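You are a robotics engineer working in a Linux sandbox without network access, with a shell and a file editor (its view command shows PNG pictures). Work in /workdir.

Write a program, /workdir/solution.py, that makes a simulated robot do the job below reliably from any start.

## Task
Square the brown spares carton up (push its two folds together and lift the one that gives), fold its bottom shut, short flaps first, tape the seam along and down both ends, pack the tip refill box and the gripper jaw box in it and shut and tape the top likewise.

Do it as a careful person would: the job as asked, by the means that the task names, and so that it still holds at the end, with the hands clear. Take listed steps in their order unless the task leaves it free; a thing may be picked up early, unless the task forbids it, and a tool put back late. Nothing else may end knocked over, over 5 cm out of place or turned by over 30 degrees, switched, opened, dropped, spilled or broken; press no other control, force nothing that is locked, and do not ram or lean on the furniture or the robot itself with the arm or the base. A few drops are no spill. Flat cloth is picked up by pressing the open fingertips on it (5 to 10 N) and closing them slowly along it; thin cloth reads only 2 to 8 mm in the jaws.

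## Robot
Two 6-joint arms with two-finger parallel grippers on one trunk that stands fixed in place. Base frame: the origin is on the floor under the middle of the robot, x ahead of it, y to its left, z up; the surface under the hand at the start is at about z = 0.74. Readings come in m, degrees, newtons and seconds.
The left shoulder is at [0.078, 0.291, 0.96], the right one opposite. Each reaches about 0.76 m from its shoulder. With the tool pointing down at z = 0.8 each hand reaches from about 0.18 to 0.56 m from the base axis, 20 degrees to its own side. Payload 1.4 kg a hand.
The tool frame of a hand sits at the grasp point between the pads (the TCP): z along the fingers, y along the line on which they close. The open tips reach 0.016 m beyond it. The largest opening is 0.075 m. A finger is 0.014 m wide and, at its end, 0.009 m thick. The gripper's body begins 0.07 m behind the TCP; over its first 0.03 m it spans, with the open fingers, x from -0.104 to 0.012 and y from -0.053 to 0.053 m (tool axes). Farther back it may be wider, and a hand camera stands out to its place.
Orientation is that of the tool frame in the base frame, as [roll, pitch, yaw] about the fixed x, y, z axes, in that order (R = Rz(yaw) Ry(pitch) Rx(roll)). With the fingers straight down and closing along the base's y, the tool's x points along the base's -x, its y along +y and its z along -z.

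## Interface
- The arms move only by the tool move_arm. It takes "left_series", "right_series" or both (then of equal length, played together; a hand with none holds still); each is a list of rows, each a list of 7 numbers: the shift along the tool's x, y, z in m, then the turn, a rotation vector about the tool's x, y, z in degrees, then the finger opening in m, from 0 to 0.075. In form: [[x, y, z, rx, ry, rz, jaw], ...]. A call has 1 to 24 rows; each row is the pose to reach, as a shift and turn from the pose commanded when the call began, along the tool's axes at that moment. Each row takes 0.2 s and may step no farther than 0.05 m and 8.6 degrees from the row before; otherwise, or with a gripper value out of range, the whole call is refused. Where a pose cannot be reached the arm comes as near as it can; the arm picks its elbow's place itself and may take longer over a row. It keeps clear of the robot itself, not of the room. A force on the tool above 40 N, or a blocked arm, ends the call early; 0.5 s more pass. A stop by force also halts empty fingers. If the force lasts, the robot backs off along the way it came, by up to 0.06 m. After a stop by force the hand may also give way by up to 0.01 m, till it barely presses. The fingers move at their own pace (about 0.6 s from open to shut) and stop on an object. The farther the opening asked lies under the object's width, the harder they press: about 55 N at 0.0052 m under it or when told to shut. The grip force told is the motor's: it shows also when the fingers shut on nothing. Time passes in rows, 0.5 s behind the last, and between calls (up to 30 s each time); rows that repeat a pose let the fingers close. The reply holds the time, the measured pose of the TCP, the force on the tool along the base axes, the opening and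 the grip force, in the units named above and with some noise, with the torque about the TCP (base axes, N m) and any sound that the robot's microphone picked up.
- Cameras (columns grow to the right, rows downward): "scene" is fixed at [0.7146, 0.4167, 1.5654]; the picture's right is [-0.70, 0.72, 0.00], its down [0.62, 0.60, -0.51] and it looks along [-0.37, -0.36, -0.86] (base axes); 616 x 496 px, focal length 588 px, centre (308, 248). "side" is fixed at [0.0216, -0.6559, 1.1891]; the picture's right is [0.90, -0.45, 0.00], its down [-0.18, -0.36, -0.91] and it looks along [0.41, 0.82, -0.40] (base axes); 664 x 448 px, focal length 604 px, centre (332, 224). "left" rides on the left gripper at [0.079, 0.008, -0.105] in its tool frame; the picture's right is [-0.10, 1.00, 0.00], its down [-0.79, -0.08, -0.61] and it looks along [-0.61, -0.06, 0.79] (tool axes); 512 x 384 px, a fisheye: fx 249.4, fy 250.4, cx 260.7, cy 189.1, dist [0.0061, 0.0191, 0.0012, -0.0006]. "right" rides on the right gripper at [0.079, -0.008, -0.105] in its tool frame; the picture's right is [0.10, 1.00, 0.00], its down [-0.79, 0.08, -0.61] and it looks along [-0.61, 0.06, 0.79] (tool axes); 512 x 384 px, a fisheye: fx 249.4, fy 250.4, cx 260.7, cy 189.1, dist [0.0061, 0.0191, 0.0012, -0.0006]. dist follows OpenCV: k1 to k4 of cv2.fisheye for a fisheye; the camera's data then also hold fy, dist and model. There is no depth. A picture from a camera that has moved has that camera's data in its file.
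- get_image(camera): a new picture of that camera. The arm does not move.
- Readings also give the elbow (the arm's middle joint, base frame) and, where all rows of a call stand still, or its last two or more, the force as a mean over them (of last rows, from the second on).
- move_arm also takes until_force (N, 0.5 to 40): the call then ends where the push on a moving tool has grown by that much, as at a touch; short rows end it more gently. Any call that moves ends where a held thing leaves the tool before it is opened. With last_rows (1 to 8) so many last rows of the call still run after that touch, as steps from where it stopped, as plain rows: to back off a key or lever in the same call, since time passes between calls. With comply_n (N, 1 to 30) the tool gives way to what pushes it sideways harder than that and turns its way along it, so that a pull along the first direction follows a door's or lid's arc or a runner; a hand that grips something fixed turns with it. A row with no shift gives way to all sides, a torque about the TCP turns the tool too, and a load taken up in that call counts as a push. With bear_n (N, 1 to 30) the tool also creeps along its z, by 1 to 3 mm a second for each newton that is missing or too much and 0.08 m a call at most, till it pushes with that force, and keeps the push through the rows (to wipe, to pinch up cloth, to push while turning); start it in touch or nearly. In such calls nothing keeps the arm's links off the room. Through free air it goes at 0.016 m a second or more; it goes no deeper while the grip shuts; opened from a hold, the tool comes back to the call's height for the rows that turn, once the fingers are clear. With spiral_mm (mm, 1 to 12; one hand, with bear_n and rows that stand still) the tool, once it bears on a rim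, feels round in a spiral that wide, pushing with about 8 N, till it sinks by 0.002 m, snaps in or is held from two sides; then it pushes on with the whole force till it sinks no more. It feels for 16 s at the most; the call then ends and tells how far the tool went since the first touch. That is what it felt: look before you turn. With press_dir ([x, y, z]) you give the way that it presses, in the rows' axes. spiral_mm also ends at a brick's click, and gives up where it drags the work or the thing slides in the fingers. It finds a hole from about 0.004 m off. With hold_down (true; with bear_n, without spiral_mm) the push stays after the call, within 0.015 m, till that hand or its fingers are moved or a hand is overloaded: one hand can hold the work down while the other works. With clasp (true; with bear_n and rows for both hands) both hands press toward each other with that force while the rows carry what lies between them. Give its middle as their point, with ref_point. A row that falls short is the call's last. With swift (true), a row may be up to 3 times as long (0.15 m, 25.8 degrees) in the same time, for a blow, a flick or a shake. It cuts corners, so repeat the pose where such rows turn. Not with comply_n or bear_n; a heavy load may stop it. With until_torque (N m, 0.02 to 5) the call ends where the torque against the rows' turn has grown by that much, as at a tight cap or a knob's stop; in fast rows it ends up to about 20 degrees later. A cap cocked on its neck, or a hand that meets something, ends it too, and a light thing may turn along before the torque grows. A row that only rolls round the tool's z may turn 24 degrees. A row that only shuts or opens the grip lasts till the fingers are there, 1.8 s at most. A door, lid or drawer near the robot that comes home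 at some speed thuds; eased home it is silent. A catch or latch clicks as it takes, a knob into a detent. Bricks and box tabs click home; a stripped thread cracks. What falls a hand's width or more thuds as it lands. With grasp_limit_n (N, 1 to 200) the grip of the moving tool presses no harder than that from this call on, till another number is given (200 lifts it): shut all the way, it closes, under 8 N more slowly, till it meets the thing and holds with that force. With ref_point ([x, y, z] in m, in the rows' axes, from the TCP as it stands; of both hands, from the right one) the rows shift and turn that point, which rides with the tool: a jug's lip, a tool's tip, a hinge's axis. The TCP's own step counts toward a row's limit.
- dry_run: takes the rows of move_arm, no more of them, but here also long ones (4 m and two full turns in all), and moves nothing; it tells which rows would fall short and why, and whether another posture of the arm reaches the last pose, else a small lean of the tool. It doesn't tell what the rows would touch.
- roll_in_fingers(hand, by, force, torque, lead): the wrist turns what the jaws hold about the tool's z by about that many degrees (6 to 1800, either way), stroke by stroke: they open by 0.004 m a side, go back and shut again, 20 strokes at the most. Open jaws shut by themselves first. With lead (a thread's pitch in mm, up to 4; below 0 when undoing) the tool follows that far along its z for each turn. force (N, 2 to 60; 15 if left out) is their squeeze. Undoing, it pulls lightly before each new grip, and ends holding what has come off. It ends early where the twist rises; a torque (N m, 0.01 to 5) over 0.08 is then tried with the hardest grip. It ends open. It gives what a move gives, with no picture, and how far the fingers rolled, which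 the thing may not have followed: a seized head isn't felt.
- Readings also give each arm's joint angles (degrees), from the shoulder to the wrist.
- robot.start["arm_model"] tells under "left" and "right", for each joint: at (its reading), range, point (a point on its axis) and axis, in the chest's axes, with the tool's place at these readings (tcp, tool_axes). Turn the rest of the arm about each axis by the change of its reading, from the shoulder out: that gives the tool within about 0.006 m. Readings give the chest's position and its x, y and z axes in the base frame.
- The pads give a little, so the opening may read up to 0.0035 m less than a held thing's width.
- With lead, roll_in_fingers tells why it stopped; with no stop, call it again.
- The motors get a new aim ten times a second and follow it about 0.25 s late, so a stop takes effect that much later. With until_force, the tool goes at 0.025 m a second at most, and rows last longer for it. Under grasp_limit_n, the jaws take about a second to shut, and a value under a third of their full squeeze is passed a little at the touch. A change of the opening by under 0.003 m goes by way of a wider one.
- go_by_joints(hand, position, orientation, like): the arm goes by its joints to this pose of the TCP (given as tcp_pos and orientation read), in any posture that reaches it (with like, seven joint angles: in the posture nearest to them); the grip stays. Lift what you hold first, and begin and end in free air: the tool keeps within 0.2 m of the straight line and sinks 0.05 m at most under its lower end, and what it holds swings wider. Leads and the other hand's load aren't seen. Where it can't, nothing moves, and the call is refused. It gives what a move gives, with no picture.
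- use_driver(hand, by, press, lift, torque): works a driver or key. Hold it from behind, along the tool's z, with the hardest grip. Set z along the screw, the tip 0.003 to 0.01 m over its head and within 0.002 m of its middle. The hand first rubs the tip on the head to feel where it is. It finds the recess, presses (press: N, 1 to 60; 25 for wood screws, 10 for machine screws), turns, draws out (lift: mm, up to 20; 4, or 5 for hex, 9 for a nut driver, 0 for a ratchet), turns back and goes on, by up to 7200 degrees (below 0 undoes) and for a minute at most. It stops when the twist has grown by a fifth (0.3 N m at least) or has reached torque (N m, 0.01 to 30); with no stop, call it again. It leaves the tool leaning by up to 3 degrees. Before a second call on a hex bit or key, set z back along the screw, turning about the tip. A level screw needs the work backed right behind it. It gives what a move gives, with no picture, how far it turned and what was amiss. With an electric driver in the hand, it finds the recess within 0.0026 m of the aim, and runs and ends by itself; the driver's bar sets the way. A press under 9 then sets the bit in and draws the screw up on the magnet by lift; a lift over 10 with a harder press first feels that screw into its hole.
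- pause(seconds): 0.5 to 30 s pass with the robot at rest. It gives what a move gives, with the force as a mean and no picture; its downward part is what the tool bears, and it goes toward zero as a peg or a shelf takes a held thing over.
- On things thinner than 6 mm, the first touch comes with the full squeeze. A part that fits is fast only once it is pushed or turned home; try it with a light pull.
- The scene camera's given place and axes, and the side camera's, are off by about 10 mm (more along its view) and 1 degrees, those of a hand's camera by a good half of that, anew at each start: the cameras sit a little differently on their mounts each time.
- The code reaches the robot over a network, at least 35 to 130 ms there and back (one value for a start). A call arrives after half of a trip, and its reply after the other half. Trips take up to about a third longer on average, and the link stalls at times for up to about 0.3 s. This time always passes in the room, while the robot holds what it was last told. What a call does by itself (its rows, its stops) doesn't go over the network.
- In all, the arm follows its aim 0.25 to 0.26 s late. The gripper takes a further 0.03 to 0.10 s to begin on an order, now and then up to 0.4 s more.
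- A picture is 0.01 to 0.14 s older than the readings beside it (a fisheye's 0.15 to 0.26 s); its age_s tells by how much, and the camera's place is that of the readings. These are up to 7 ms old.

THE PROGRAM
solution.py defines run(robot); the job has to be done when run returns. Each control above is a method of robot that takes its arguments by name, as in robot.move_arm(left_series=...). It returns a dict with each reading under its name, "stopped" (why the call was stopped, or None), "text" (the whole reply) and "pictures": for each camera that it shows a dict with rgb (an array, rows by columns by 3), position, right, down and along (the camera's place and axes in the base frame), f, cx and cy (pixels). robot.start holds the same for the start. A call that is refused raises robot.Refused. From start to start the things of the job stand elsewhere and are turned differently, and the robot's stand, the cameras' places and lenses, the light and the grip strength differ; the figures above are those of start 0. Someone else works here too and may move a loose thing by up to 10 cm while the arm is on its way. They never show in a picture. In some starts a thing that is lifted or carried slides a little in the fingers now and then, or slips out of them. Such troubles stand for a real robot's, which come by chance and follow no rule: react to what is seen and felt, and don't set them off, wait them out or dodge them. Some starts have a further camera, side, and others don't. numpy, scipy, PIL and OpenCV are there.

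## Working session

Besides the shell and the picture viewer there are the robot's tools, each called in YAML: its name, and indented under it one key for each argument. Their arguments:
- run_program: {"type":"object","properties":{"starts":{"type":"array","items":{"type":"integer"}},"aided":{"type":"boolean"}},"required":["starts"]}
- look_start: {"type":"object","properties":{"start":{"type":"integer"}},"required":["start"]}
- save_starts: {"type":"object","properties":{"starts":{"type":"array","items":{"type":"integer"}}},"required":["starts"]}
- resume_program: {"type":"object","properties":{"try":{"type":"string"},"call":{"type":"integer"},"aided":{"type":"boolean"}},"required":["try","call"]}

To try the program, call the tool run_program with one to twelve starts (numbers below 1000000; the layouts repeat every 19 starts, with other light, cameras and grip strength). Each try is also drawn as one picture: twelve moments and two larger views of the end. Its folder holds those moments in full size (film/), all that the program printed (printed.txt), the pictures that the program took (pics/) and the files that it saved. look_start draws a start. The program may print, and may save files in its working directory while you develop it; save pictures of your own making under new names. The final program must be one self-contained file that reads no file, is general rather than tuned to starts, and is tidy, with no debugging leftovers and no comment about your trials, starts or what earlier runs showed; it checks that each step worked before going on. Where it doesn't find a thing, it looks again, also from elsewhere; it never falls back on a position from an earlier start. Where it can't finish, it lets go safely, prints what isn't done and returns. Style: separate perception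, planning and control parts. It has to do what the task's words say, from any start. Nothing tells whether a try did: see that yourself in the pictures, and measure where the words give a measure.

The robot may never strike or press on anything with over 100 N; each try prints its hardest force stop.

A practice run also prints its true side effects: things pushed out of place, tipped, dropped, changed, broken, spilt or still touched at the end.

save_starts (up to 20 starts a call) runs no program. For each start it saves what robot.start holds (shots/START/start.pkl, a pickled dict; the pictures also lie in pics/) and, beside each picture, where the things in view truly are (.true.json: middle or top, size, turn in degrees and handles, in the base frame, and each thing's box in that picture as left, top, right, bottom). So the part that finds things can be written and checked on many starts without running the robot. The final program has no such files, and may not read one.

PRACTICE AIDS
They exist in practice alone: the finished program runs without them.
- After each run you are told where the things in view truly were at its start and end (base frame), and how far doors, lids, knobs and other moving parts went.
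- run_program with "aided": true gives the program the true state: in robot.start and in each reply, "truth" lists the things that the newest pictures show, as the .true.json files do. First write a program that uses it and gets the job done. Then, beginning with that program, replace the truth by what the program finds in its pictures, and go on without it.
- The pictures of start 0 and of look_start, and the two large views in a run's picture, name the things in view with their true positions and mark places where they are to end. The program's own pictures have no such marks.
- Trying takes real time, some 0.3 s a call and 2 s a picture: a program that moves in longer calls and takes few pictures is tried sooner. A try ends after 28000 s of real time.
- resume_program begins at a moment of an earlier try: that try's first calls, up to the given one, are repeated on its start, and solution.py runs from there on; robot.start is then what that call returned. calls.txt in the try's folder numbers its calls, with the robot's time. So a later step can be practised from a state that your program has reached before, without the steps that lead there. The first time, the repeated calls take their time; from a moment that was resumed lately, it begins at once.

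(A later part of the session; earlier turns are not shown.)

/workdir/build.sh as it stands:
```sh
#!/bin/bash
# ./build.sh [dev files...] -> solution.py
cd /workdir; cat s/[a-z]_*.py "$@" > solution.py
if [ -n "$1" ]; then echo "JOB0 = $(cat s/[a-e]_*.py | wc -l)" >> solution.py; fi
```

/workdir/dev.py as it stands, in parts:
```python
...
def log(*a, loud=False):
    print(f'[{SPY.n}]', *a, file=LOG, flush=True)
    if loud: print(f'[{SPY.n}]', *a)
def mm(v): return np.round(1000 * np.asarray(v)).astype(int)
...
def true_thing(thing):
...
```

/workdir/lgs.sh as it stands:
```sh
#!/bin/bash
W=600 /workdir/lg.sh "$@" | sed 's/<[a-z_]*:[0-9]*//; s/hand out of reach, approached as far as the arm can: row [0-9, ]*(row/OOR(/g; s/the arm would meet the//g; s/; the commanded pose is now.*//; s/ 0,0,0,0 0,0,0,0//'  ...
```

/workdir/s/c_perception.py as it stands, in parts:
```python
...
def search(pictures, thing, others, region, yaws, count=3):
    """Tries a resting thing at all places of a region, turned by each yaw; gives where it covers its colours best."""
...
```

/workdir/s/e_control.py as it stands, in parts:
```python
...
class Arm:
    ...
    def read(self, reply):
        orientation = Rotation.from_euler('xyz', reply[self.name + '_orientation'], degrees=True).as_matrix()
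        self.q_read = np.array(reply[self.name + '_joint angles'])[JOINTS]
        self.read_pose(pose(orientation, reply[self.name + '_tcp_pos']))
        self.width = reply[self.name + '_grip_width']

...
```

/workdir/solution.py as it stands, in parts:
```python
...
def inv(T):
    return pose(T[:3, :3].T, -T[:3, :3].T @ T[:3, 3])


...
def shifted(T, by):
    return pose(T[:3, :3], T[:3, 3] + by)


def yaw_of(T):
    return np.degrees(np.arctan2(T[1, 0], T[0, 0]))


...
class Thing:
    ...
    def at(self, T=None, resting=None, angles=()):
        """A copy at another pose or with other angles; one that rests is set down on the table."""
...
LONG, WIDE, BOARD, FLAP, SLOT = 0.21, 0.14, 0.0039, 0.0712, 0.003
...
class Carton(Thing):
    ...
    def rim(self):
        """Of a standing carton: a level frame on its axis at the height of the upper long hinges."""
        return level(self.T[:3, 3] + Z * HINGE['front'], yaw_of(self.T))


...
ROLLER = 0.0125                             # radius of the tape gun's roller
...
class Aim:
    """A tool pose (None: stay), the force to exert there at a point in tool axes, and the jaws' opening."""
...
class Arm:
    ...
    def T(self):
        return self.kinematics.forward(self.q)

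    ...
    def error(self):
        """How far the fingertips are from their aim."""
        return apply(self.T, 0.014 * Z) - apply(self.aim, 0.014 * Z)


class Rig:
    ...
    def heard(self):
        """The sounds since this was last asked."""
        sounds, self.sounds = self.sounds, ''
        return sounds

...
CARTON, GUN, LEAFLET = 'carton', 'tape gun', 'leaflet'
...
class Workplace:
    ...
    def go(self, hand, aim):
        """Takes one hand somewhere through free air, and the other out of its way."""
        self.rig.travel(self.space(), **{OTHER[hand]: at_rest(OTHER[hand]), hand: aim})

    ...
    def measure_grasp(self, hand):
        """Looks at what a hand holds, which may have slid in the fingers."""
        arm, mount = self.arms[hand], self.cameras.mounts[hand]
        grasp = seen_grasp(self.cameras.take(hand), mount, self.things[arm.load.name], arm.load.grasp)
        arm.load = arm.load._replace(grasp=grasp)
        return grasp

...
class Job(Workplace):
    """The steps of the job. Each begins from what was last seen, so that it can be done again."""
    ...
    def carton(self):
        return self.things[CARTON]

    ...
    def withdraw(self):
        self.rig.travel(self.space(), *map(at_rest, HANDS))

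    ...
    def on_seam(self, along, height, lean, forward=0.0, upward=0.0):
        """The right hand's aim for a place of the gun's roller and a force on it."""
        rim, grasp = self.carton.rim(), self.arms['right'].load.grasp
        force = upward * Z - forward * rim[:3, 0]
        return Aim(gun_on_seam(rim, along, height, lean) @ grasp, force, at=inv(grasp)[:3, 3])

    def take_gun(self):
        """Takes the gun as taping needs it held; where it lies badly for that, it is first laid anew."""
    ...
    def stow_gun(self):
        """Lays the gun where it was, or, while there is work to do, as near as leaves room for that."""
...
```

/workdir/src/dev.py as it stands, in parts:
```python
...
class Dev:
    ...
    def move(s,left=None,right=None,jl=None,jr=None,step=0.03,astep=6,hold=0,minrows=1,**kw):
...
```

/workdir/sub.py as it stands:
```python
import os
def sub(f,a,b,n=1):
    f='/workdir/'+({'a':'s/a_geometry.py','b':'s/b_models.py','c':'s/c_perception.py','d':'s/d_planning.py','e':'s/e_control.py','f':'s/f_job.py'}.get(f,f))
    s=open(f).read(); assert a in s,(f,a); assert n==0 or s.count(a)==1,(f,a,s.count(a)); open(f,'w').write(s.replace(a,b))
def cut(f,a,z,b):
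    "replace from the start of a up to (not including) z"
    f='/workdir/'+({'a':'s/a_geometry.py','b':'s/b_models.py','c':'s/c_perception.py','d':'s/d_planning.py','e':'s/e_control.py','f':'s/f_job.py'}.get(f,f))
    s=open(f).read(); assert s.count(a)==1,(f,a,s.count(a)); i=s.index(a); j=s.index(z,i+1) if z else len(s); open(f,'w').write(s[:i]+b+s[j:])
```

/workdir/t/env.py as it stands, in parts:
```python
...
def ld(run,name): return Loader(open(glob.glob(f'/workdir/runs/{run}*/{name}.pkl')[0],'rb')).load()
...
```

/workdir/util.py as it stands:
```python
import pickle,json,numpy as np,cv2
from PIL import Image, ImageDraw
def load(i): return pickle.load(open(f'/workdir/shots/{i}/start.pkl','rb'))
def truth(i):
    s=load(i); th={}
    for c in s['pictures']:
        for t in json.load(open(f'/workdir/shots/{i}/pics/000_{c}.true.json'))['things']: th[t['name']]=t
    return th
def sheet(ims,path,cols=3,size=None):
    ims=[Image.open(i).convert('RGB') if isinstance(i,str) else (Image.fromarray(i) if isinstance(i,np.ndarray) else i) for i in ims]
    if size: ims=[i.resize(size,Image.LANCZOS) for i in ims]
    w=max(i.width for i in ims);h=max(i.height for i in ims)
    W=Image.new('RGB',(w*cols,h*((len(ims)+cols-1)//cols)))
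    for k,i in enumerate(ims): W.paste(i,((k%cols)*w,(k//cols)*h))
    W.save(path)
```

View /workdir/tmp/a.png

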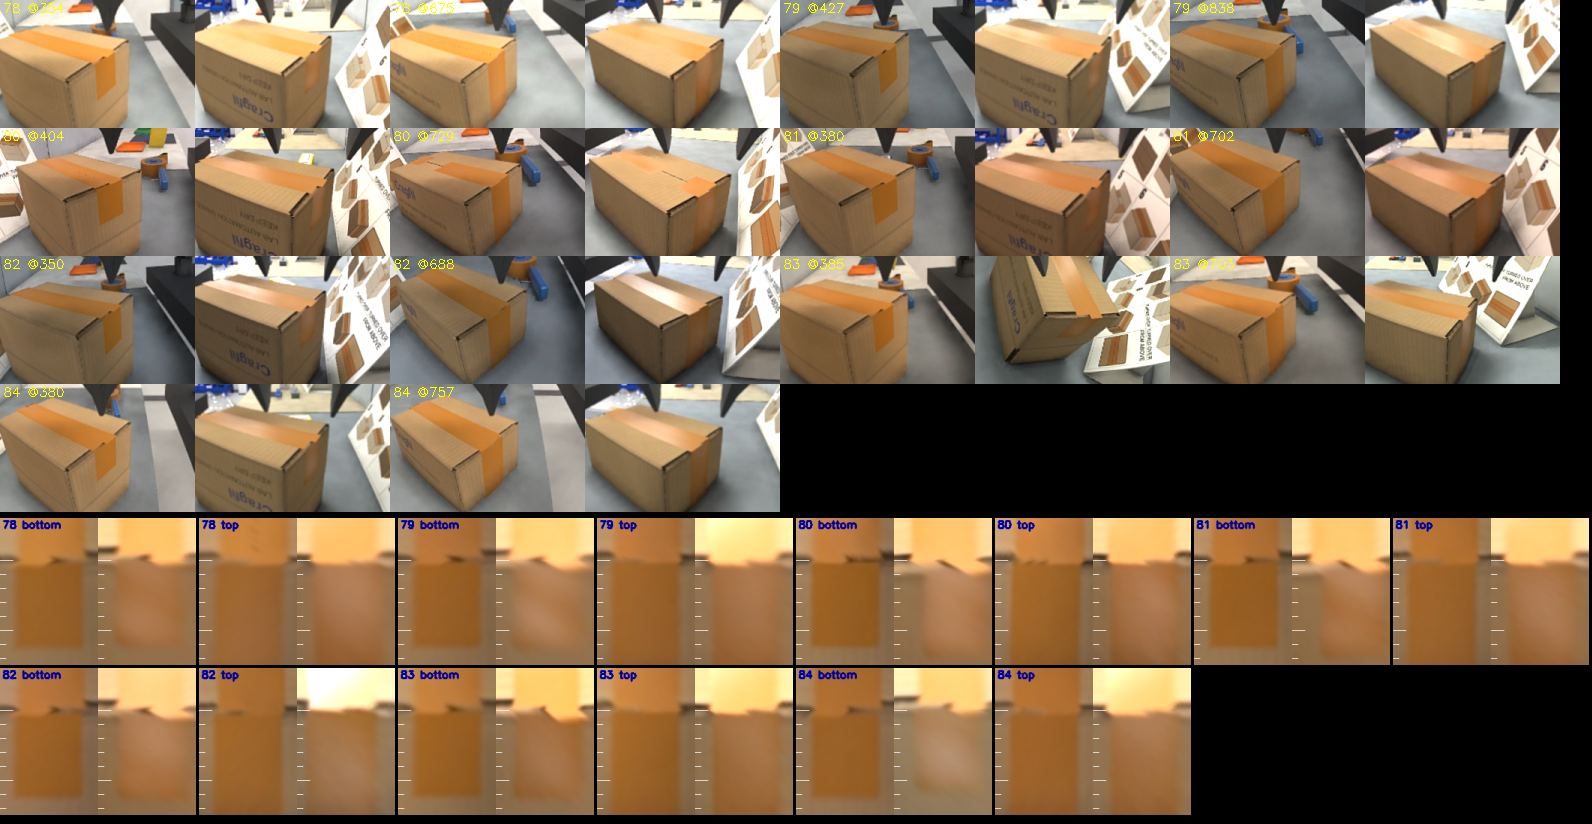

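```bash
cd /workdir; ls runs/089_start80/pics | sort -n | tail -12 | tr '\n' ' '; python3 - <<'E'
import cv2,numpy as np,glob
d='/workdir/runs/089_start80/pics/'
ims=[cv2.imread(d+n)[::-1,::-1] for n in ('730_left.png','731_right.png','736_left.png','737_right.png')]
cv2.imwrite('/workdir/tmp/a.png',np.hstack([cv2.resize(x[150:384,100:420],None,fx=1.3,fy=1.3,interpolation=cv2.INTER_CUBIC) for x in ims]))
E
```

```text
730_left.json 730_left.png 731_right.json 731_right.png 732_right.json 732_right.png 735_scene.json 735_scene.png 736_left.json 736_left.png 737_right.json 737_right.png 
```

View /workdir/tmp/a.png

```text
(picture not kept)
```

```bash
cd /workdir && grep -n -E " (tape|hold_flaps|start_strip|run_strip|end_strip|measure_grasp):" runs/084_start56/log.txt | sed -n 28,52p | sed 's/<[a-z_]*:[0-9]*//' | cut -c1-150; echo; grep -E " (tape|hold_flaps|start_strip|run_strip|end_strip|measure_grasp):" runs/088_start73/log.txt | tail -24 | sed 's/<[a-z_]*:[0-9]*//' | cut -c1-150
```

```text
503:[677]   start_strip:662 r e[ 4 -1  1] w22 F[ 6 -4 -5] heard: rip 
504:[678]   start_strip:663 r e[ 4 -2  1] w22 F[ 4 -4 -6] heard: rip 
505:[679]   start_strip:666 r e[ -6   1 -14] w22 F[2 0 2] | [417 -42 792] y-36 r-0 p-0 w92 91,95,90,92
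506:[680]   start_strip:669 l e[-3  3 -3] w37 F[-3  3  8] heard: snap 
507:[681]   start_strip:670 l e[ 2  0 -2] w37 F[ 2 -1  0] | [417 -42 792] y-36 r-0 p-0 w92 90,95,90,90
508:[682]   start_strip:671 l e[-2  0 -1] w0 F[-3  1  0] 
509:[684]   run_strip:676 r e[-4  2 -5] w22 F[ 0 -2  3] heard: rip, rip, rip 
510:[685]   run_strip:677 l e[-1  0 -2] w0 F[0 0 1] 
511:[686]   run_strip:678 l e[ -1   2 -10] w0 F[ 0  1 14] 
512:[687]   end_strip:683 r e[ 3 -4 -4] w22 F[-4  3 -4] heard: rip 
513:[688]   end_strip:686 r e[ 2 -3 -5] w22 F[-5  3 -1] heard: rip 
514:[689]   end_strip:689 r e[ 1 -1 -1] w22 F[-3  3 -4] 
515:[690]   end_strip:689 r e[ 1 -1  1] w22 F[-1  3 -4] heard: snap 
516:[691]   end_strip:693 r e[ 0 -1 -1] w22 F[ 1 -2 -4] 
517:[692]   end_strip:694 l e[-2  1 -7] w0 F[ 3 -1  0] 
518:[694]   end_strip:695 l e[-3  1 -3] w0 F[ 0 -1  0] 
519:[695]   end_strip:696 r e[ 2 -2 -3] w22 F[-1 -1 -5] 
570:[759]   tape:640 r e[-3  2  1] w22 F[ 0  0 -3] 
571:[760] L76 measure_grasp:175 grasp 9/25 [0. 0. 0. 0. 0. 0.]
577:[769]   hold_flaps:652 l e[-14  14  -5] w38 F[-2  2 22] | [417 -43 792] y-36 r-0 p-0 w92 90,95,90,90
579:[773]   start_strip:661 r e[-2  0  0] w22 F[ 0 -1 -2] 
580:[774]   start_strip:662 r e[ 4 -1  2] w22 F[ 6 -4 -5] heard: rip 
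581:[775]   start_strip:663 r e[ 4 -2  2] w22 F[ 5 -4 -6] heard: rip 
582:[776]   start_strip:666 r e[ -7   1 -13] w22 F[2 0 3] heard: rip, rip 
583:[777]   start_strip:669 l e[-12  13  -3] w37 F[-5  4 11] 

[347]   end_strip:696 r e[ 4 -1 -3] w22 F[-1 -1 -7] 
[487] L47 measure_grasp:175 grasp 23/23 [ 0.5  0.   3.5 -0.4 -1.1 -1.2]
[559] L55 measure_grasp:175 grasp 25/27 [ 1.1 -0.1  0.3  0.7 -1.5  0.2]
[670]   tape:640 r e[-2  3  2] w22 F[ 0  0 -3] 
[671] L67 measure_grasp:175 grasp 16/22 [ 2.6 -0.4 -2.   0.2  0.6 -0.5]
[679]   hold_flaps:652 l e[-9  3 -6] w37 F[ 0  1 19] | [428 -36 792] y-32 r0 p0 w92 90,95,90,90
[683]   start_strip:661 r e[ 1 -2 -1] w22 F[ 0  0 -3] | [428 -36 792] y-32 r-0 p-0 w92 90,95,90,90
[684]   start_strip:662 r e[ 3  0 -3] w22 F[ 7 -2 -5] heard: rip | [427 -36 792] y-33 r0 p-0 w92 90,95,90,90
[685]   start_strip:663 r e[ 4  0 -2] w22 F[ 4 -3 -7] heard: rip | [427 -36 792] y-33 r-0 p-0 w92 90,95,90,90
[686]   start_strip:666 r e[ -3   0 -13] w22 F[3 0 4] heard: rip, rip 
[687]   start_strip:669 l e[-7  2 -4] w37 F[-3  2  7] 
[688]   start_strip:670 l e[-1  2 -2] w37 F[ 2 -1  1] 
[689]   start_strip:671 l e[-2  0 -1] w0 F[-3  0 -1] 
[691]   run_strip:676 r e[-3  0 -6] w22 F[ 1 -2  3] heard: rip, rip, rip 
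[692]   run_strip:677 l e[-1  3 -2] w0 F[0 1 1] 
[693]   run_strip:678 l e[ -1   7 -12] w0 F[ 0  3 17] 
[694]   end_strip:683 r e[ 5 -3 -5] w22 F[-5  4 -5] heard: rip 
[695]   end_strip:686 r e[ 3 -3 -3] w22 F[-4  2 -2] heard: rip 
[696]   end_strip:689 r e[ 3 -1 -1] w22 F[-2  4 -5] | [428 -36 792] y-32 r-0 p-0 w92 90,95,90,90
[697]   end_strip:689 r e[ 2 -1  2] w22 F[-2  5 -5] heard: snap 
[698]   end_strip:693 r e[ 0 -1 -3] w22 F[ 0 -2 -4] 
[699]   end_strip:694 l e[-3  2 -5] w0 F[ 2 -2  0] 
[701]   end_strip:695 l e[1 2 0] w0 F[0 0 0] 
[702]   end_strip:696 r e[ 2 -4 -3] w22 F[-2 -2 -5] 
```

```bash
cd /workdir && export OMP_NUM_THREADS=1 && python3 - <<'E'
import glob,re,collections
rows=[]; shares=[]
for d in sorted(glob.glob('runs/07[3-9]*')+glob.glob('runs/08[0-48]*')+glob.glob('runs/06[4-9]*')+glob.glob('runs/07[0-2]*')):
    try: L=open(d+'/log.txt').read().split('\n')
    except: continue
    for l in L:
        m=re.match(r'\[(\d+)\] tape \[(.*)\]',l)
        if m: shares.append((d[5:],m.group(1),m.group(2).split()))
print(len(shares))
for k,n in enumerate(('left','seam','right')):
    print(n,collections.Counter(s[2][k] for s in shares).most_common())
print([(a,b,c) for a,b,c in shares if c[1] not in('100.','nan')])
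for d in sorted(glob.glob('runs/08[348]*')):
    L=open(d+'/log.txt').read().split('\n'); out=[]
    for i,l in enumerate(L):
        if re.search(r' start_strip:666<',l) or (' r e[' in l and i+1<len(L) and ' l e[' in L[i+1] and re.search(r'(start_strip|tape):',L[i+1]) and 'rip' in l and re.search(r'F\[\s*-?\d+\s+-?\d+\s+\d+\]',l)):
            m=re.search(r'e\[([^\]]*)\] w\d+ F\[([^\]]*)\]([^|]*)',l); out.append(f"e{m.group(1).split()} F{m.group(2).split()} {m.group(3).count('rip')}{' SNAP' if 'snap' in l+L[i+1] else ''}".replace("'",''))
    print(d[5:],' | '.join(out))
E
```

```text
130
left [('100.', 126), ('0.', 3), ('nan', 1)]
seam [('100.', 120), ('95.', 2), ('84.', 2), ('41.', 2), ('93.', 1), ('94.', 1), ('nan', 1), ('38.', 1)]
right [('100.', 112), ('nan', 10), ('90.', 4), ('70.', 3), ('80.', 1)]
[('064_start8', '738', ['100.', '95.', '100.']), ('065_start7', '790', ['nan', '93.', '100.']), ('066_start15', '342', ['100.', '94.', '100.']), ('066_start16', '350', ['100.', '95.', '100.']), ('077_start38', '395', ['100.', '84.', 'nan']), ('077_start38', '400', ['100.', '84.', '100.']), ('084_start56', '713', ['100.', '38.', '100.']), ('084_start56', '718', ['100.', '41.', '100.']), ('084_start56', '723', ['100.', '41.', '100.'])]
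083_start43 e[-2, 2, -11] F[3, 0, 3] 2 | e[-2, 2, -6] F[1, 0, 4] 3 | e[-4, 0, -14] F[2, 0, 2] 2 | e[-3, 2, -3] F[0, -3, 4] 3
083_start44 e[-5, 2, -11] F[2, -1, 3] 2 | e[-4, 1, -8] F[0, -1, 3] 2 | e[-6, 2, -14] F[2, 0, 3] 2 | e[-4, 2, -6] F[1, -2, 2] 3
083_start45 e[-3, -1, -12] F[3, 0, 3] 2 | e[-2, 2, -4] F[1, 0, 4] 2 | e[-5, 0, -17] F[2, 0, 2] 2 | e[-4, 1, -7] F[1, -1, 2] 3
083_start46 e[-3, 3, -9] F[2, 0, 2] 2 | e[-3, 3, -3] F[2, 0, 4] 2 | e[-5, 2, -12] F[2, -1, 2] 2 | e[-4, 3, -3] F[2, -2, 3] 2
083_start47 e[-3, 2, -12] F[3, 0, 2] 2 | e[-2, 3, -5] F[0, 0, 5] 3 | e[-7, 2, -16] F[2, -1, 2] 2 | e[-3, 2, -4] F[1, -2, 3] 3
083_start48 e[-10, 4, -12] F[3, -1, 4] 2 | e[-2, 3, -4] F[1, 0, 4] 2 | e[-3, 1, -6] F[3, 0, 2] 2 | e[-1, 3, -1] F[0, -2, 2] 2
083_start49 e[-3, 0, -12] F[2, 0, 4] 2 | e[-2, 2, -5] F[1, 0, 4] 3 | e[-4, 0, -11] F[3, -1, 3] 2 | e[-3, 1, -5] F[1, -2, 3] 3
083_start50 e[-2, 0, -15] F[2, 0, 3] 2 | e[-4, 3, -6] F[1, 0, 4] 2 | e[-5, -1, -16] F[3, 0, 1] 2 | e[-3, 1, -8] F[0, -2, 3] 3
084_start51 e[-5, 2, -9] F[2, 0, 4] 2 | e[-3, 3, -5] F[1, 0, 5] 2 | e[-5, 1, -11] F[3, 0, 2] 2 | e[-5, 2, -8] F[0, -1, 3] 2
084_start52 e[-3, 1, -13] F[3, 0, 2] 2 | e[-3, 3, -4] F[1, 0, 3] 2 | e[-6, 1, -15] F[3, 0, 3] 2 | e[-4, 3, -5] F[0, -2, 2] 2
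084_start53 e[-3, 1, -10] F[2, 0, 3] 2 | e[-3, 3, -5] F[1, 0, 4] 2 | e[-5, 2, -12] F[2, 0, 3] 2 | e[-3, 3, -5] F[0, -2, 3] 2
084_start54 e[-2, 1, -10] F[3, 0, 5] 2 | e[-3, 2, -6] F[0, 0, 4] 2 | e[-2, 0, -10] F[2, -1, 3] 2 | e[-1, -1, -9] F[1, -2, 2] 2
084_start55 e[-3, 1, -12] F[3, -1, 4] 2 | e[-1, 1, -4] F[2, 0, 3] 3 | e[-2, 1, -13] F[4, 0, 2] 2 | e[-2, 1, -5] F[1, -1, 3] 3
084_start56 e[-2, 1, -7] F[2, -1, 2] 2 | e[-2, 2, -3] F[0, -1, 2] 2 | e[-6, 1, -14] F[2, 0, 2] 0 SNAP | e[-4, 2, -5] F[0, -2, 3] 3 | e[-7, 1, -13] F[2, 0, 3] 2 | e[-4, 2, -4] F[1, -1, 2] 2
084_start57 e[-6, 3, -14] F[3, 0, 4] 2 | e[-3, 2, -4] F[1, 0, 4] 2 | e[-6, 1, -16] F[2, -1, 2] 2 | e[-3, 1, -3] F[0, -2, 3] 2
084_start58 e[-2, -1, -12] F[2, 0, 3] 2 | e[-5, 2, -4] F[1, 0, 4] 2 | e[-5, 1, -14] F[2, -1, 2] 3 | e[-3, 3, -4] F[1, -2, 3] 3
088_start72 e[-2, 1, -10] F[4, 0, 6] 2 | e[-4, 4, -5] F[1, 0, 5] 2 | e[-1, 0, -7] F[2, -1, 5] 2 | e[-4, 2, -6] F[0, -1, 2] 2
088_start73 e[-1, 0, -11] F[4, 0, 4] 2 | e[-1, 1, -5] F[2, 0, 3] 2 | e[-3, 0, -13] F[3, 0, 4] 2 | e[-3, 0, -6] F[1, -2, 3] 3
088_start75 e[-3, 0, -9] F[3, 0, 4] 2 | e[-2, 2, -2] F[0, -1, 4] 3 | e[-6, -1, -12] F[2, -1, 3] 2 | e[-3, 1, -4] F[0, -2, 3] 2
088_start76 e[-4, 2, -14] F[3, 0, 5] 2 | e[-3, 2, -5] F[1, 0, 4] 2 | e[-4, 0, -18] F[3, 1, 4] 3 | e[-3, 1, -10] F[1, -2, 3] 3
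```

```bash
cd /workdir && sed -n 1,400p runs/089_start80/calls.txt | tail -0; awk 'NR>=655 && NR<=707' runs/089_start80/calls.txt | awk '{printf "%s:%s:%s ",$1,$2,substr($4,1,4)}'; echo; ls runs/089_start80/pics | sort -n | awk -F_ '$1>640' | grep png | tr '\n' ' '; ls runs/089_start80/film; sed -n 1499,1517p solution.py; sed -n 1969,1976p solution.py; sed -n 885,892p solution.py; ls runs/088_start73/state* | tail -12 | xargs -n1 basename | tr '\n' ' '
```

```text
655:1184.1:move 656:1184.2:get_ 657:1184.6:get_ 658:1184.8:get_ 659:1188.4:move 660:1188.5:get_ 661:1188.8:get_ 662:1189.0:get_ 663:1192.0:move 664:1194.5:move 665:1196.5:move 666:1200.6:move 667:1202.0:move 668:1203.7:move 669:1208.4:move 670:1214.0:move 671:1218.4:move 672:1220.0:move 673:1221.5:move 674:1225.3:move 675:1227.2:move 676:1229.0:move 677:1230.5:move 678:1232.5:move 679:1234.6:move 680:1240.3:move 681:1242.5:move 682:1246.2:move 683:1251.5:move 684:1252.7:move 685:1253.5:move 686:1254.3:move 687:1255.2:move 688:1256.4:move 689:1257.2:move 690:1259.1:move 691:1260.5:move 692:1260.6:get_ 693:1260.9:get_ 694:1261.0:get_ 695:1264.0:move 696:1267.4:move 697:1267.5:get_ 698:1267.8:get_ 699:1268.0:get_ 700:1268.1:get_ 701:1271.9:move 702:1273.2:move 703:1273.3:get_ 704:1273.6:get_ 705:1273.8:get_ 706:1278.9:move 707:1281.0:move 
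648_scene.png 649_left.png 650_right.png 657_scene.png 658_left.png 659_left.png 660_right.png 667_scene.png 668_left.png 669_right.png 670_right.png 673_scene.png 674_left.png 675_right.png 682_right.png 687_scene.png 688_left.png 689_right.png 691_scene.png 692_left.png 693_right.png 724_scene.png 725_right.png 726_right.png 729_scene.png 730_left.png 731_right.png 732_right.png 735_scene.png 736_left.png 737_right.png 00_0s.png
01_105s.png
02_299s.png
03_473s.png
04_580s.png
05_844s.png
06_900s.png
07_1008s.png
08_1076s.png
09_1153s.png
10_1268s.png
11_1281s.png
    """The left hand round the upright back flap, or the right hand round the front flap."""
    side = SIDE[hand]
    point = side * np.array([WIDE / 2 * cos(wall) - 0.04, WIDE / 2 * sin(wall) + BOARD / 2, 0]) + Z * (0.048 + height)
    return Aim(rim @ slanted(point, -side * X, 35), jaw=jaw)


def on_both_flaps(rim, angle, press=0, height=0.0):
    """The left hand with a finger on either long flap."""
    along, out = flap_axes(-Y, angle)
    finger = Y * WIDE / 2 + 0.047 * along + out * [0, 0.008, 0.009]
    return Aim(rim @ slanted([-0.06, 0, finger[2] + height], -X, 25), -press * Z, 2 * finger[1] - FINGER_THICK)


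def beside_seam(rim, along, across, height=0.0, press=0):
    """The left hand on the shut back flap, with its elbow out of the tape gun's way."""
    point = [along, across, BOARD + 0.008 + height]
    return Aim(rim @ fingertips(point, 0.33 * X - 0.53 * Y - Z, rot(Z, 108) @ -X, 0.012), -press * Z, 0)


    def measure_grasp(self, hand):
        """Looks at what a hand holds, which may have slid in the fingers."""
        arm, mount = self.arms[hand], self.cameras.mounts[hand]
        grasp = seen_grasp(self.cameras.take(hand), mount, self.things[arm.load.name], arm.load.grasp)
        arm.load = arm.load._replace(grasp=grasp)
        return grasp

    def release(self, hand, jaw):
def seen_grasp(picture, mount, thing, grasp):
    """How a hand truly holds a thing, going by the thing's first solid in that hand's picture."""
    solid, T = thing.parts()[0]
    held = Thing(thing.name, [(solid, inv(grasp) @ T)]).at(resting=False)
    result = fit([picture.seen_from(mount, (0.001, 0.2))], [held], [IN_FINGERS], reach=0.015)
    return grasp @ inv(result.things[0].T) if result.found[0] >= max(12, 0.55 * result.expected[0]) else grasp


state0456.pkl state0473.pkl state0503.pkl state0522.pkl state0546.pkl state0576.pkl state0594.pkl state0618.pkl state0640.pkl state0657.pkl state0714.pkl state0719.pkl 
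```

```bash
cd /workdir && export OMP_NUM_THREADS=1 && timeout 500 python3 t/unroll.py 077_start38 064_start8 065_start7 066_start15 066_start16 2>&1 | tail -3; python3 - <<'E'
import pickle,glob,sys
exec(open('/workdir/t/env.py').read())
D=ld('088_start76','look070'); print(D['truth']['blue tape gun'])
E
```

```text
{'name': 'blue tape gun', 'centre': [0.337, -0.451, 0.769], 'size': [0.307, 0.125, 0.058], 'yaw': -80.0, 'tilt': 0, 'foot_top_z': [0.74, 0.798], 'handles': [[0.304, -0.362, 0.769]], 'n': 681}
```

View /workdir/tmp/a.png

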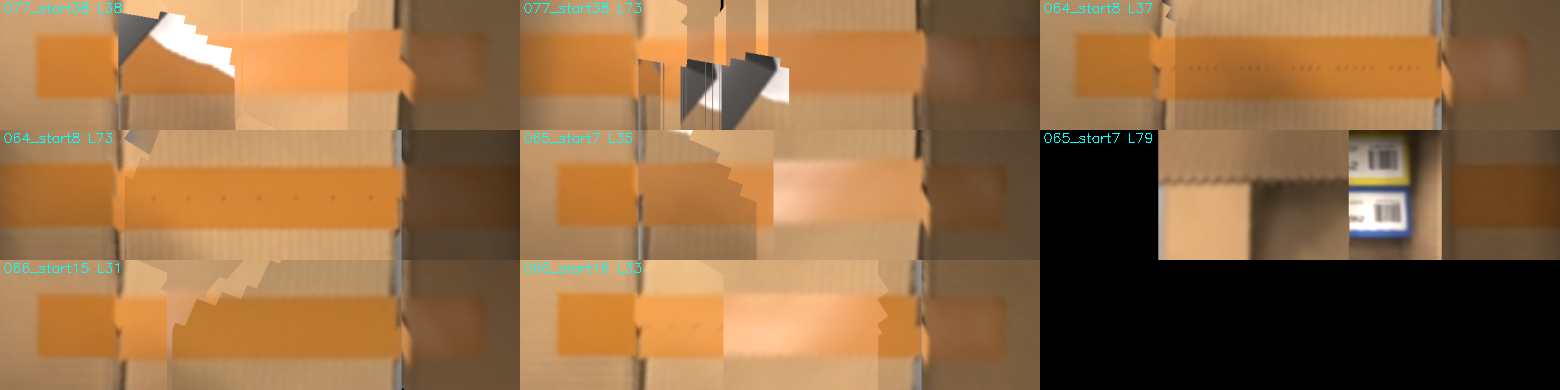

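```bash
cd /workdir && export OMP_NUM_THREADS=1 && python3 - <<'E'
from sub import sub
sub('f',"        pictures, least = [], 0.4 if self.poor_strips else 0.65\n","        pictures, least = [], np.array([0.65, 0.9, 0.65]) if self.poor_strips < 2 else 0.4\n")
sub('f','"""Looks whether the flaps stay shut and tape lies along the seam and down both ends."""','''"""Looks whether the flaps stay shut and tape lies along the seam and down both ends.

        What still seems bare under a third strip is more likely to be glare.
        """''')
E
cat > tmp/x.py <<'E'
INTS=10
def roller_now():
    job=SPY.job; arm=job.arms['right']
    if not arm.load or arm.load.name!=GUN: return ''
    est=arm.T@inv(arm.load.grasp); g=true_thing(job.things[GUN].at(est,False)); c=true_thing(job.carton.at(resting=False))
    if g is None or c is None: return ' notruth'
    def f(rim,G):
        L=inv(rim)@G; return f'{mm(L[:3,3]-[0,0,BOARD+ROLLER])} lean{np.degrees(np.arctan2(-L[0,1],L[2,1])):.0f} side{np.degrees(np.arcsin(L[1,1])):.1f}'
    t=SPY.truth['blue tape gun']
    return f" TRUE {f(c.rim(),g.T)} foot{1000*(t['foot_top_z'][0]-c.rim()[2,3]-BOARD):.0f} yaw{t['yaw']-yaw_of(c.T):.0f} EST {f(job.carton.rim(),est)}"
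_truth_now=truth_now
def truth_now():
    try: return roller_now() or _truth_now()
    except Exception as e: return f' ERR {e!r}'
def sweep(self):
    rig=self.rig; rim=self.carton.rim()
    self.take_gun(); self.go('right',self.on_seam(0.145,0.04,-8)); rig.move(right=self.on_seam(0.145,0.03,-8),speed=0.04); self.measure_grasp('right')
    for press,across in ((10,0),(8,0),(6.5,0),(5,0),(3.5,0),(13,0),(10,-.006),(10,.006),(10,-.012),(10,.012),(10,-.018),(10,.018),(10,0)):
        def gun(*a):
            A=self.on_seam(*a); return Aim(shifted(A.T,across*rim[:3,1]),A.force,at=A.at)
        rig.move(right=[gun(0.125,0.025,-8),gun(0.125,0.01,-8),gun(0.125,0.02,-8)],speed=0.08); rig.heard()
        rig.move(right=[gun(0.10,0.02,-8),gun(0.098,ROLLER,-8,1,-press),gun(0.03,ROLLER,-18,1.5,-press)],speed=0.04)
        log('SWEEP',press,across,rig.heard(),np.round(SPY.last['right_ft_force']).astype(int),mm(self.arms['right'].error()),truth_now())
        rig.move(right=[gun(0.03,ROLLER,-18),gun(0.03,0.03,-18),gun(0.03,0.035,20),gun(0.06,0.035,0)],speed=0.1)
    self.stow_gun(); self.withdraw()
_steps=Job.steps
Job.steps=lambda self:_steps(self)[:-1]+[('sweep',lambda:sweep(self))]
E
sed -n 1075,1084p solution.py; ./build.sh dev.py tmp/x.py && python3 -m py_compile solution.py
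```

```text
class Aim:
    """A tool pose (None: stay), the force to exert there at a point in tool axes, and the jaws' opening."""

    def __init__(self, T=None, force=NONE, jaw=None, at=0.012 * Z):
        self.T, self.force, self.jaw, self.at = T, np.asarray(force, float), jaw, at


def as_aim(pose_or_aim):
    return pose_or_aim if isinstance(pose_or_aim, Aim) else Aim(pose_or_aim)
```

run_program:
  starts: [80,56]
  aided: true

```text
start 80: the program ran to its end; ended at 1421 s after 731 calls; force stops 0; side effects: none; picture: runs/090_start80/film.png
truly, at the start (base frame, m): brown spares carton middle [0.352, 0.111, 0.742], turned -77.0 degrees; tip refill box middle [0.56, 0.33, 0.761], turned -103.0 degrees; brown spares carton inside top [0.308, 0.101, 0.813], turned -77.0 degrees; gripper jaw box middle [0.529, -0.304, 0.758], turned 68.0 degrees; blue tape gun middle [0.28, -0.279, 0.769], turned -82.0 degrees; brown spares carton right bottom flap middle [0.311, -0.078, 0.744], turned to -0.0 degrees (shut 90.0, open 0.0)
truly, at the end (base frame, m): brown spares carton middle [0.459, 0.04, 0.792], turned -33.0 degrees; tip refill box middle [0.378, -0.045, 0.768], turned -33.0 degrees; brown spares carton inside top [0.419, -0.02, 0.748], turned -33.0 degrees; gripper jaw box middle [0.416, 0.012, 0.765], turned -36.0 degrees; blue tape gun middle [0.284, -0.28, 0.769], turned -81.0 degrees; brown spares carton back top flap middle [0.402, -0.053, 0.843], turned to 90.0 degrees (shut 90.0, open 0.0); brown spares carton back wall middle [0.383, -0.082, 0.792], turned to 91.5 degrees (shut 90.0, open 0.0); brown spares carton right top flap middle [0.48, -0.061, 0.836], turned to 95.1 degrees (shut 90.0, open 0.0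); brown spares carton left top flap middle [0.362, 0.018, 0.839], turned to 90.0 degrees (shut 90.0, open 0.0); brown spares carton left wall middle [0.331, 0.037, 0.792], turned to 88.5 degrees (shut 90.0, open 0.0); brown spares carton right wall middle [0.51, -0.08, 0.792], turned to 88.5 degrees (shut 90.0, open 0.0); brown spares carton front top flap middle [0.439, 0.01, 0.843], turned to 90.3 degrees (shut 90.0, open 0.0); brown spares carton back bottom flap middle [0.402, -0.053, 0.742], turned to 90.0 degrees (shut 90.0, open 0.0); brown spares carton left bottom flap middle [0.362, 0.018, 0.745], turned to 89.7 degrees (shut 90.0, open 0.0); brown spares carton front bottom flap middle [0.439, 0.01, 0.742], turned to 90.0 degrees (shut 90.0, open 0.0)
truly, parts that move: brown spares carton right bottom flap turns from 90 (shut) to 0 (open) degrees: -0 at the start, -0 to 159.8 on the way, 89.7 at the end; brown spares carton left bottom flap turns from 90 (shut) to 0 (open) degrees: 0 at the start, 0 to 160 on the way, 89.7 at the end; brown spares carton front bottom flap turns from 90 (shut) to 0 (open) degrees: 0 at the start, 0 to 90.5 on the way, 90 at the end; brown spares carton left wall turns from 90 (shut) to 0 (open) degrees: 2 at the start, 2 to 135 on the way, 88.5 at the end; brown spares carton back bottom flap turns from 90 (shut) to 0 (open) degrees: 0 at the start, -1.4 to 90.5 on the way, 90 at the end; brown spares carton back wall turns from 90 (shut) to 0 (open) degrees: 178 at the start, 45 to 178 on the way, 91.5 at the end; brown spares carton left top flap turns from 90 (shut) to 0 (open) degrees: 0 at the start, -47.1 to 133.5 on the way, 90 at the end; brown spares carton front top flap turns from 90 (shut) to 0 (open) degrees: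 0 at the start, -2.5 to 90.4 on the way, 90.3 at the end
[341] tape [100. 100. 100.]
[664] tape [100. 100. 100.]
The carton is packed, shut and taped.
[731] END 1421s cpu 196

start 56: the program ran to its end; ended at 1426 s after 770 calls; force stops 0; side effects: none; picture: runs/090_start56/film.png
truly, at the start (base frame, m): brown spares carton middle [0.398, -0.006, 0.742], turned -100.0 degrees; tip refill box middle [0.478, 0.353, 0.761], turned 61.0 degrees; brown spares carton inside top [0.354, 0.002, 0.814], turned -100.0 degrees; gripper jaw box middle [0.51, -0.376, 0.758], turned -88.0 degrees; brown spares carton left bottom flap middle [0.323, 0.043, 0.749], turned to 0.0 degrees (shut 90.0, open 0.0); brown spares carton front bottom flap middle [0.313, 0.009, 0.742], turned to 0.0 degrees (shut 90.0, open 0.0); brown spares carton left wall middle [0.404, 0.029, 0.749], turned to 2.0 degrees (shut 90.0, open 0.0); blue tape gun middle [0.33, -0.329, 0.769], turned -82.0 degrees; brown spares carton left top flap middle [0.486, 0.015, 0.749], turned to 0.0 degrees (shut 90.0, open 0.0); brown spares carton front top flap middle [0.484, -0.02, 0.742], turned to 0.0 degrees (shut 90.0, open 0.0); brown spares carton back bottom flap middle [0.29, -0.129, 0.75], turned to 0.0 degrees (shut 90.0, open 0.0); brown spares carton back wall middle [0.375, -0.144, 0.75], turned to 178.0 degrees (shut 90.0, open 0.0); brown spares carton right bottom flap middle [0.287, -0.164, 0.744], turned to -0.0 degrees (shut 90.0, open 0.0); brown spares carton right wall middle [0.369, -0.178, 0.744], turned to 2.0 degrees (shut 90.0, open 0.0); brown spares carton back top flap middle [0.46, -0.158, 0.75], turned to 0.0 degrees (shut 90.0, open 0.0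); leaflet middle [0.65, -0.005, 0.873], turned -99.0 degrees
truly, at the end (base frame, m): brown spares carton middle [0.451, 0.009, 0.792], turned -38.0 degrees; tip refill box middle [0.363, -0.063, 0.768], turned -41.0 degrees; brown spares carton inside top [0.407, -0.047, 0.748], turned -38.0 degrees; gripper jaw box middle [0.413, -0.012, 0.765], turned 144.0 degrees; blue tape gun middle [0.334, -0.329, 0.769], turned -80.0 degrees; brown spares carton back top flap middle [0.387, -0.078, 0.843], turned to 90.1 degrees (shut 90.0, open 0.0); brown spares carton back wall middle [0.365, -0.106, 0.792], turned to 91.6 degrees (shut 90.0, open 0.0); brown spares carton right top flap middle [0.464, -0.093, 0.836], turned to 94.8 degrees (shut 90.0, open 0.0); brown spares carton left top flap middle [0.353, -0.004, 0.839], turned to 90.0 degrees (shut 90.0, open 0.0); brown spares carton right wall middle [0.492, -0.114, 0.792], turned to 88.4 degrees (shut 90.0, open 0.0); brown spares carton front top flap middle [0.429, -0.019, 0.843], turned to 90.3 degrees (shut 90.0, open 0.0); brown spares carton back bottom flap middle [0.387, -0.078, 0.742], turned to 90.0 degrees (shut 90.0, open 0.0); brown spares carton left wall middle [0.324, 0.017, 0.792], turned to 88.4 degrees (shut 90.0, open 0.0); brown spares carton left bottom flap middle [0.353, -0.004, 0.745], turned to 89.7 degrees (shut 90.0, open 0.0); brown spares carton front bottom flap middle [0.429, -0.019, 0.742], turned to 90.0 degrees (shut 90.0, open 0.0)
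truly, parts that move: brown spares carton left bottom flap turns from 90 (shut) to 0 (open) degrees: 0 at the start, 0 to 160.1 on the way, 89.7 at the end; brown spares carton front bottom flap turns from 90 (shut) to 0 (open) degrees: 0 at the start, 0 to 90.5 on the way, 90 at the end; brown spares carton left wall turns from 90 (shut) to 0 (open) degrees: 2 at the start, 2 to 135 on the way, 88.4 at the end; brown spares carton left top flap turns from 90 (shut) to 0 (open) degrees: 0 at the start, -43.1 to 133.5 on the way, 90 at the end; brown spares carton front top flap turns from 90 (shut) to 0 (open) degrees: 0 at the start, -1.6 to 90.4 on the way, 90.3 at the end; brown spares carton back bottom flap turns from 90 (shut) to 0 (open) degrees: 0 at the start, -2.5 to 90.5 on the way, 90 at the end; brown spares carton back wall turns from 90 (shut) to 0 (open) degrees: 178 at the start, 45 to 178 on the way, 91.6 at the end; brown spares carton right bottom flap turns from 90 (shut) to 0 (open) degrees: -0 at the start, -0 to 160 on the way, 89.7 at the end
[349] tape [100. 100. 100.]
[703] tape [100. 100. 100.]
The carton is packed, shut and taped.
[770] END 1426s cpu 200
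```

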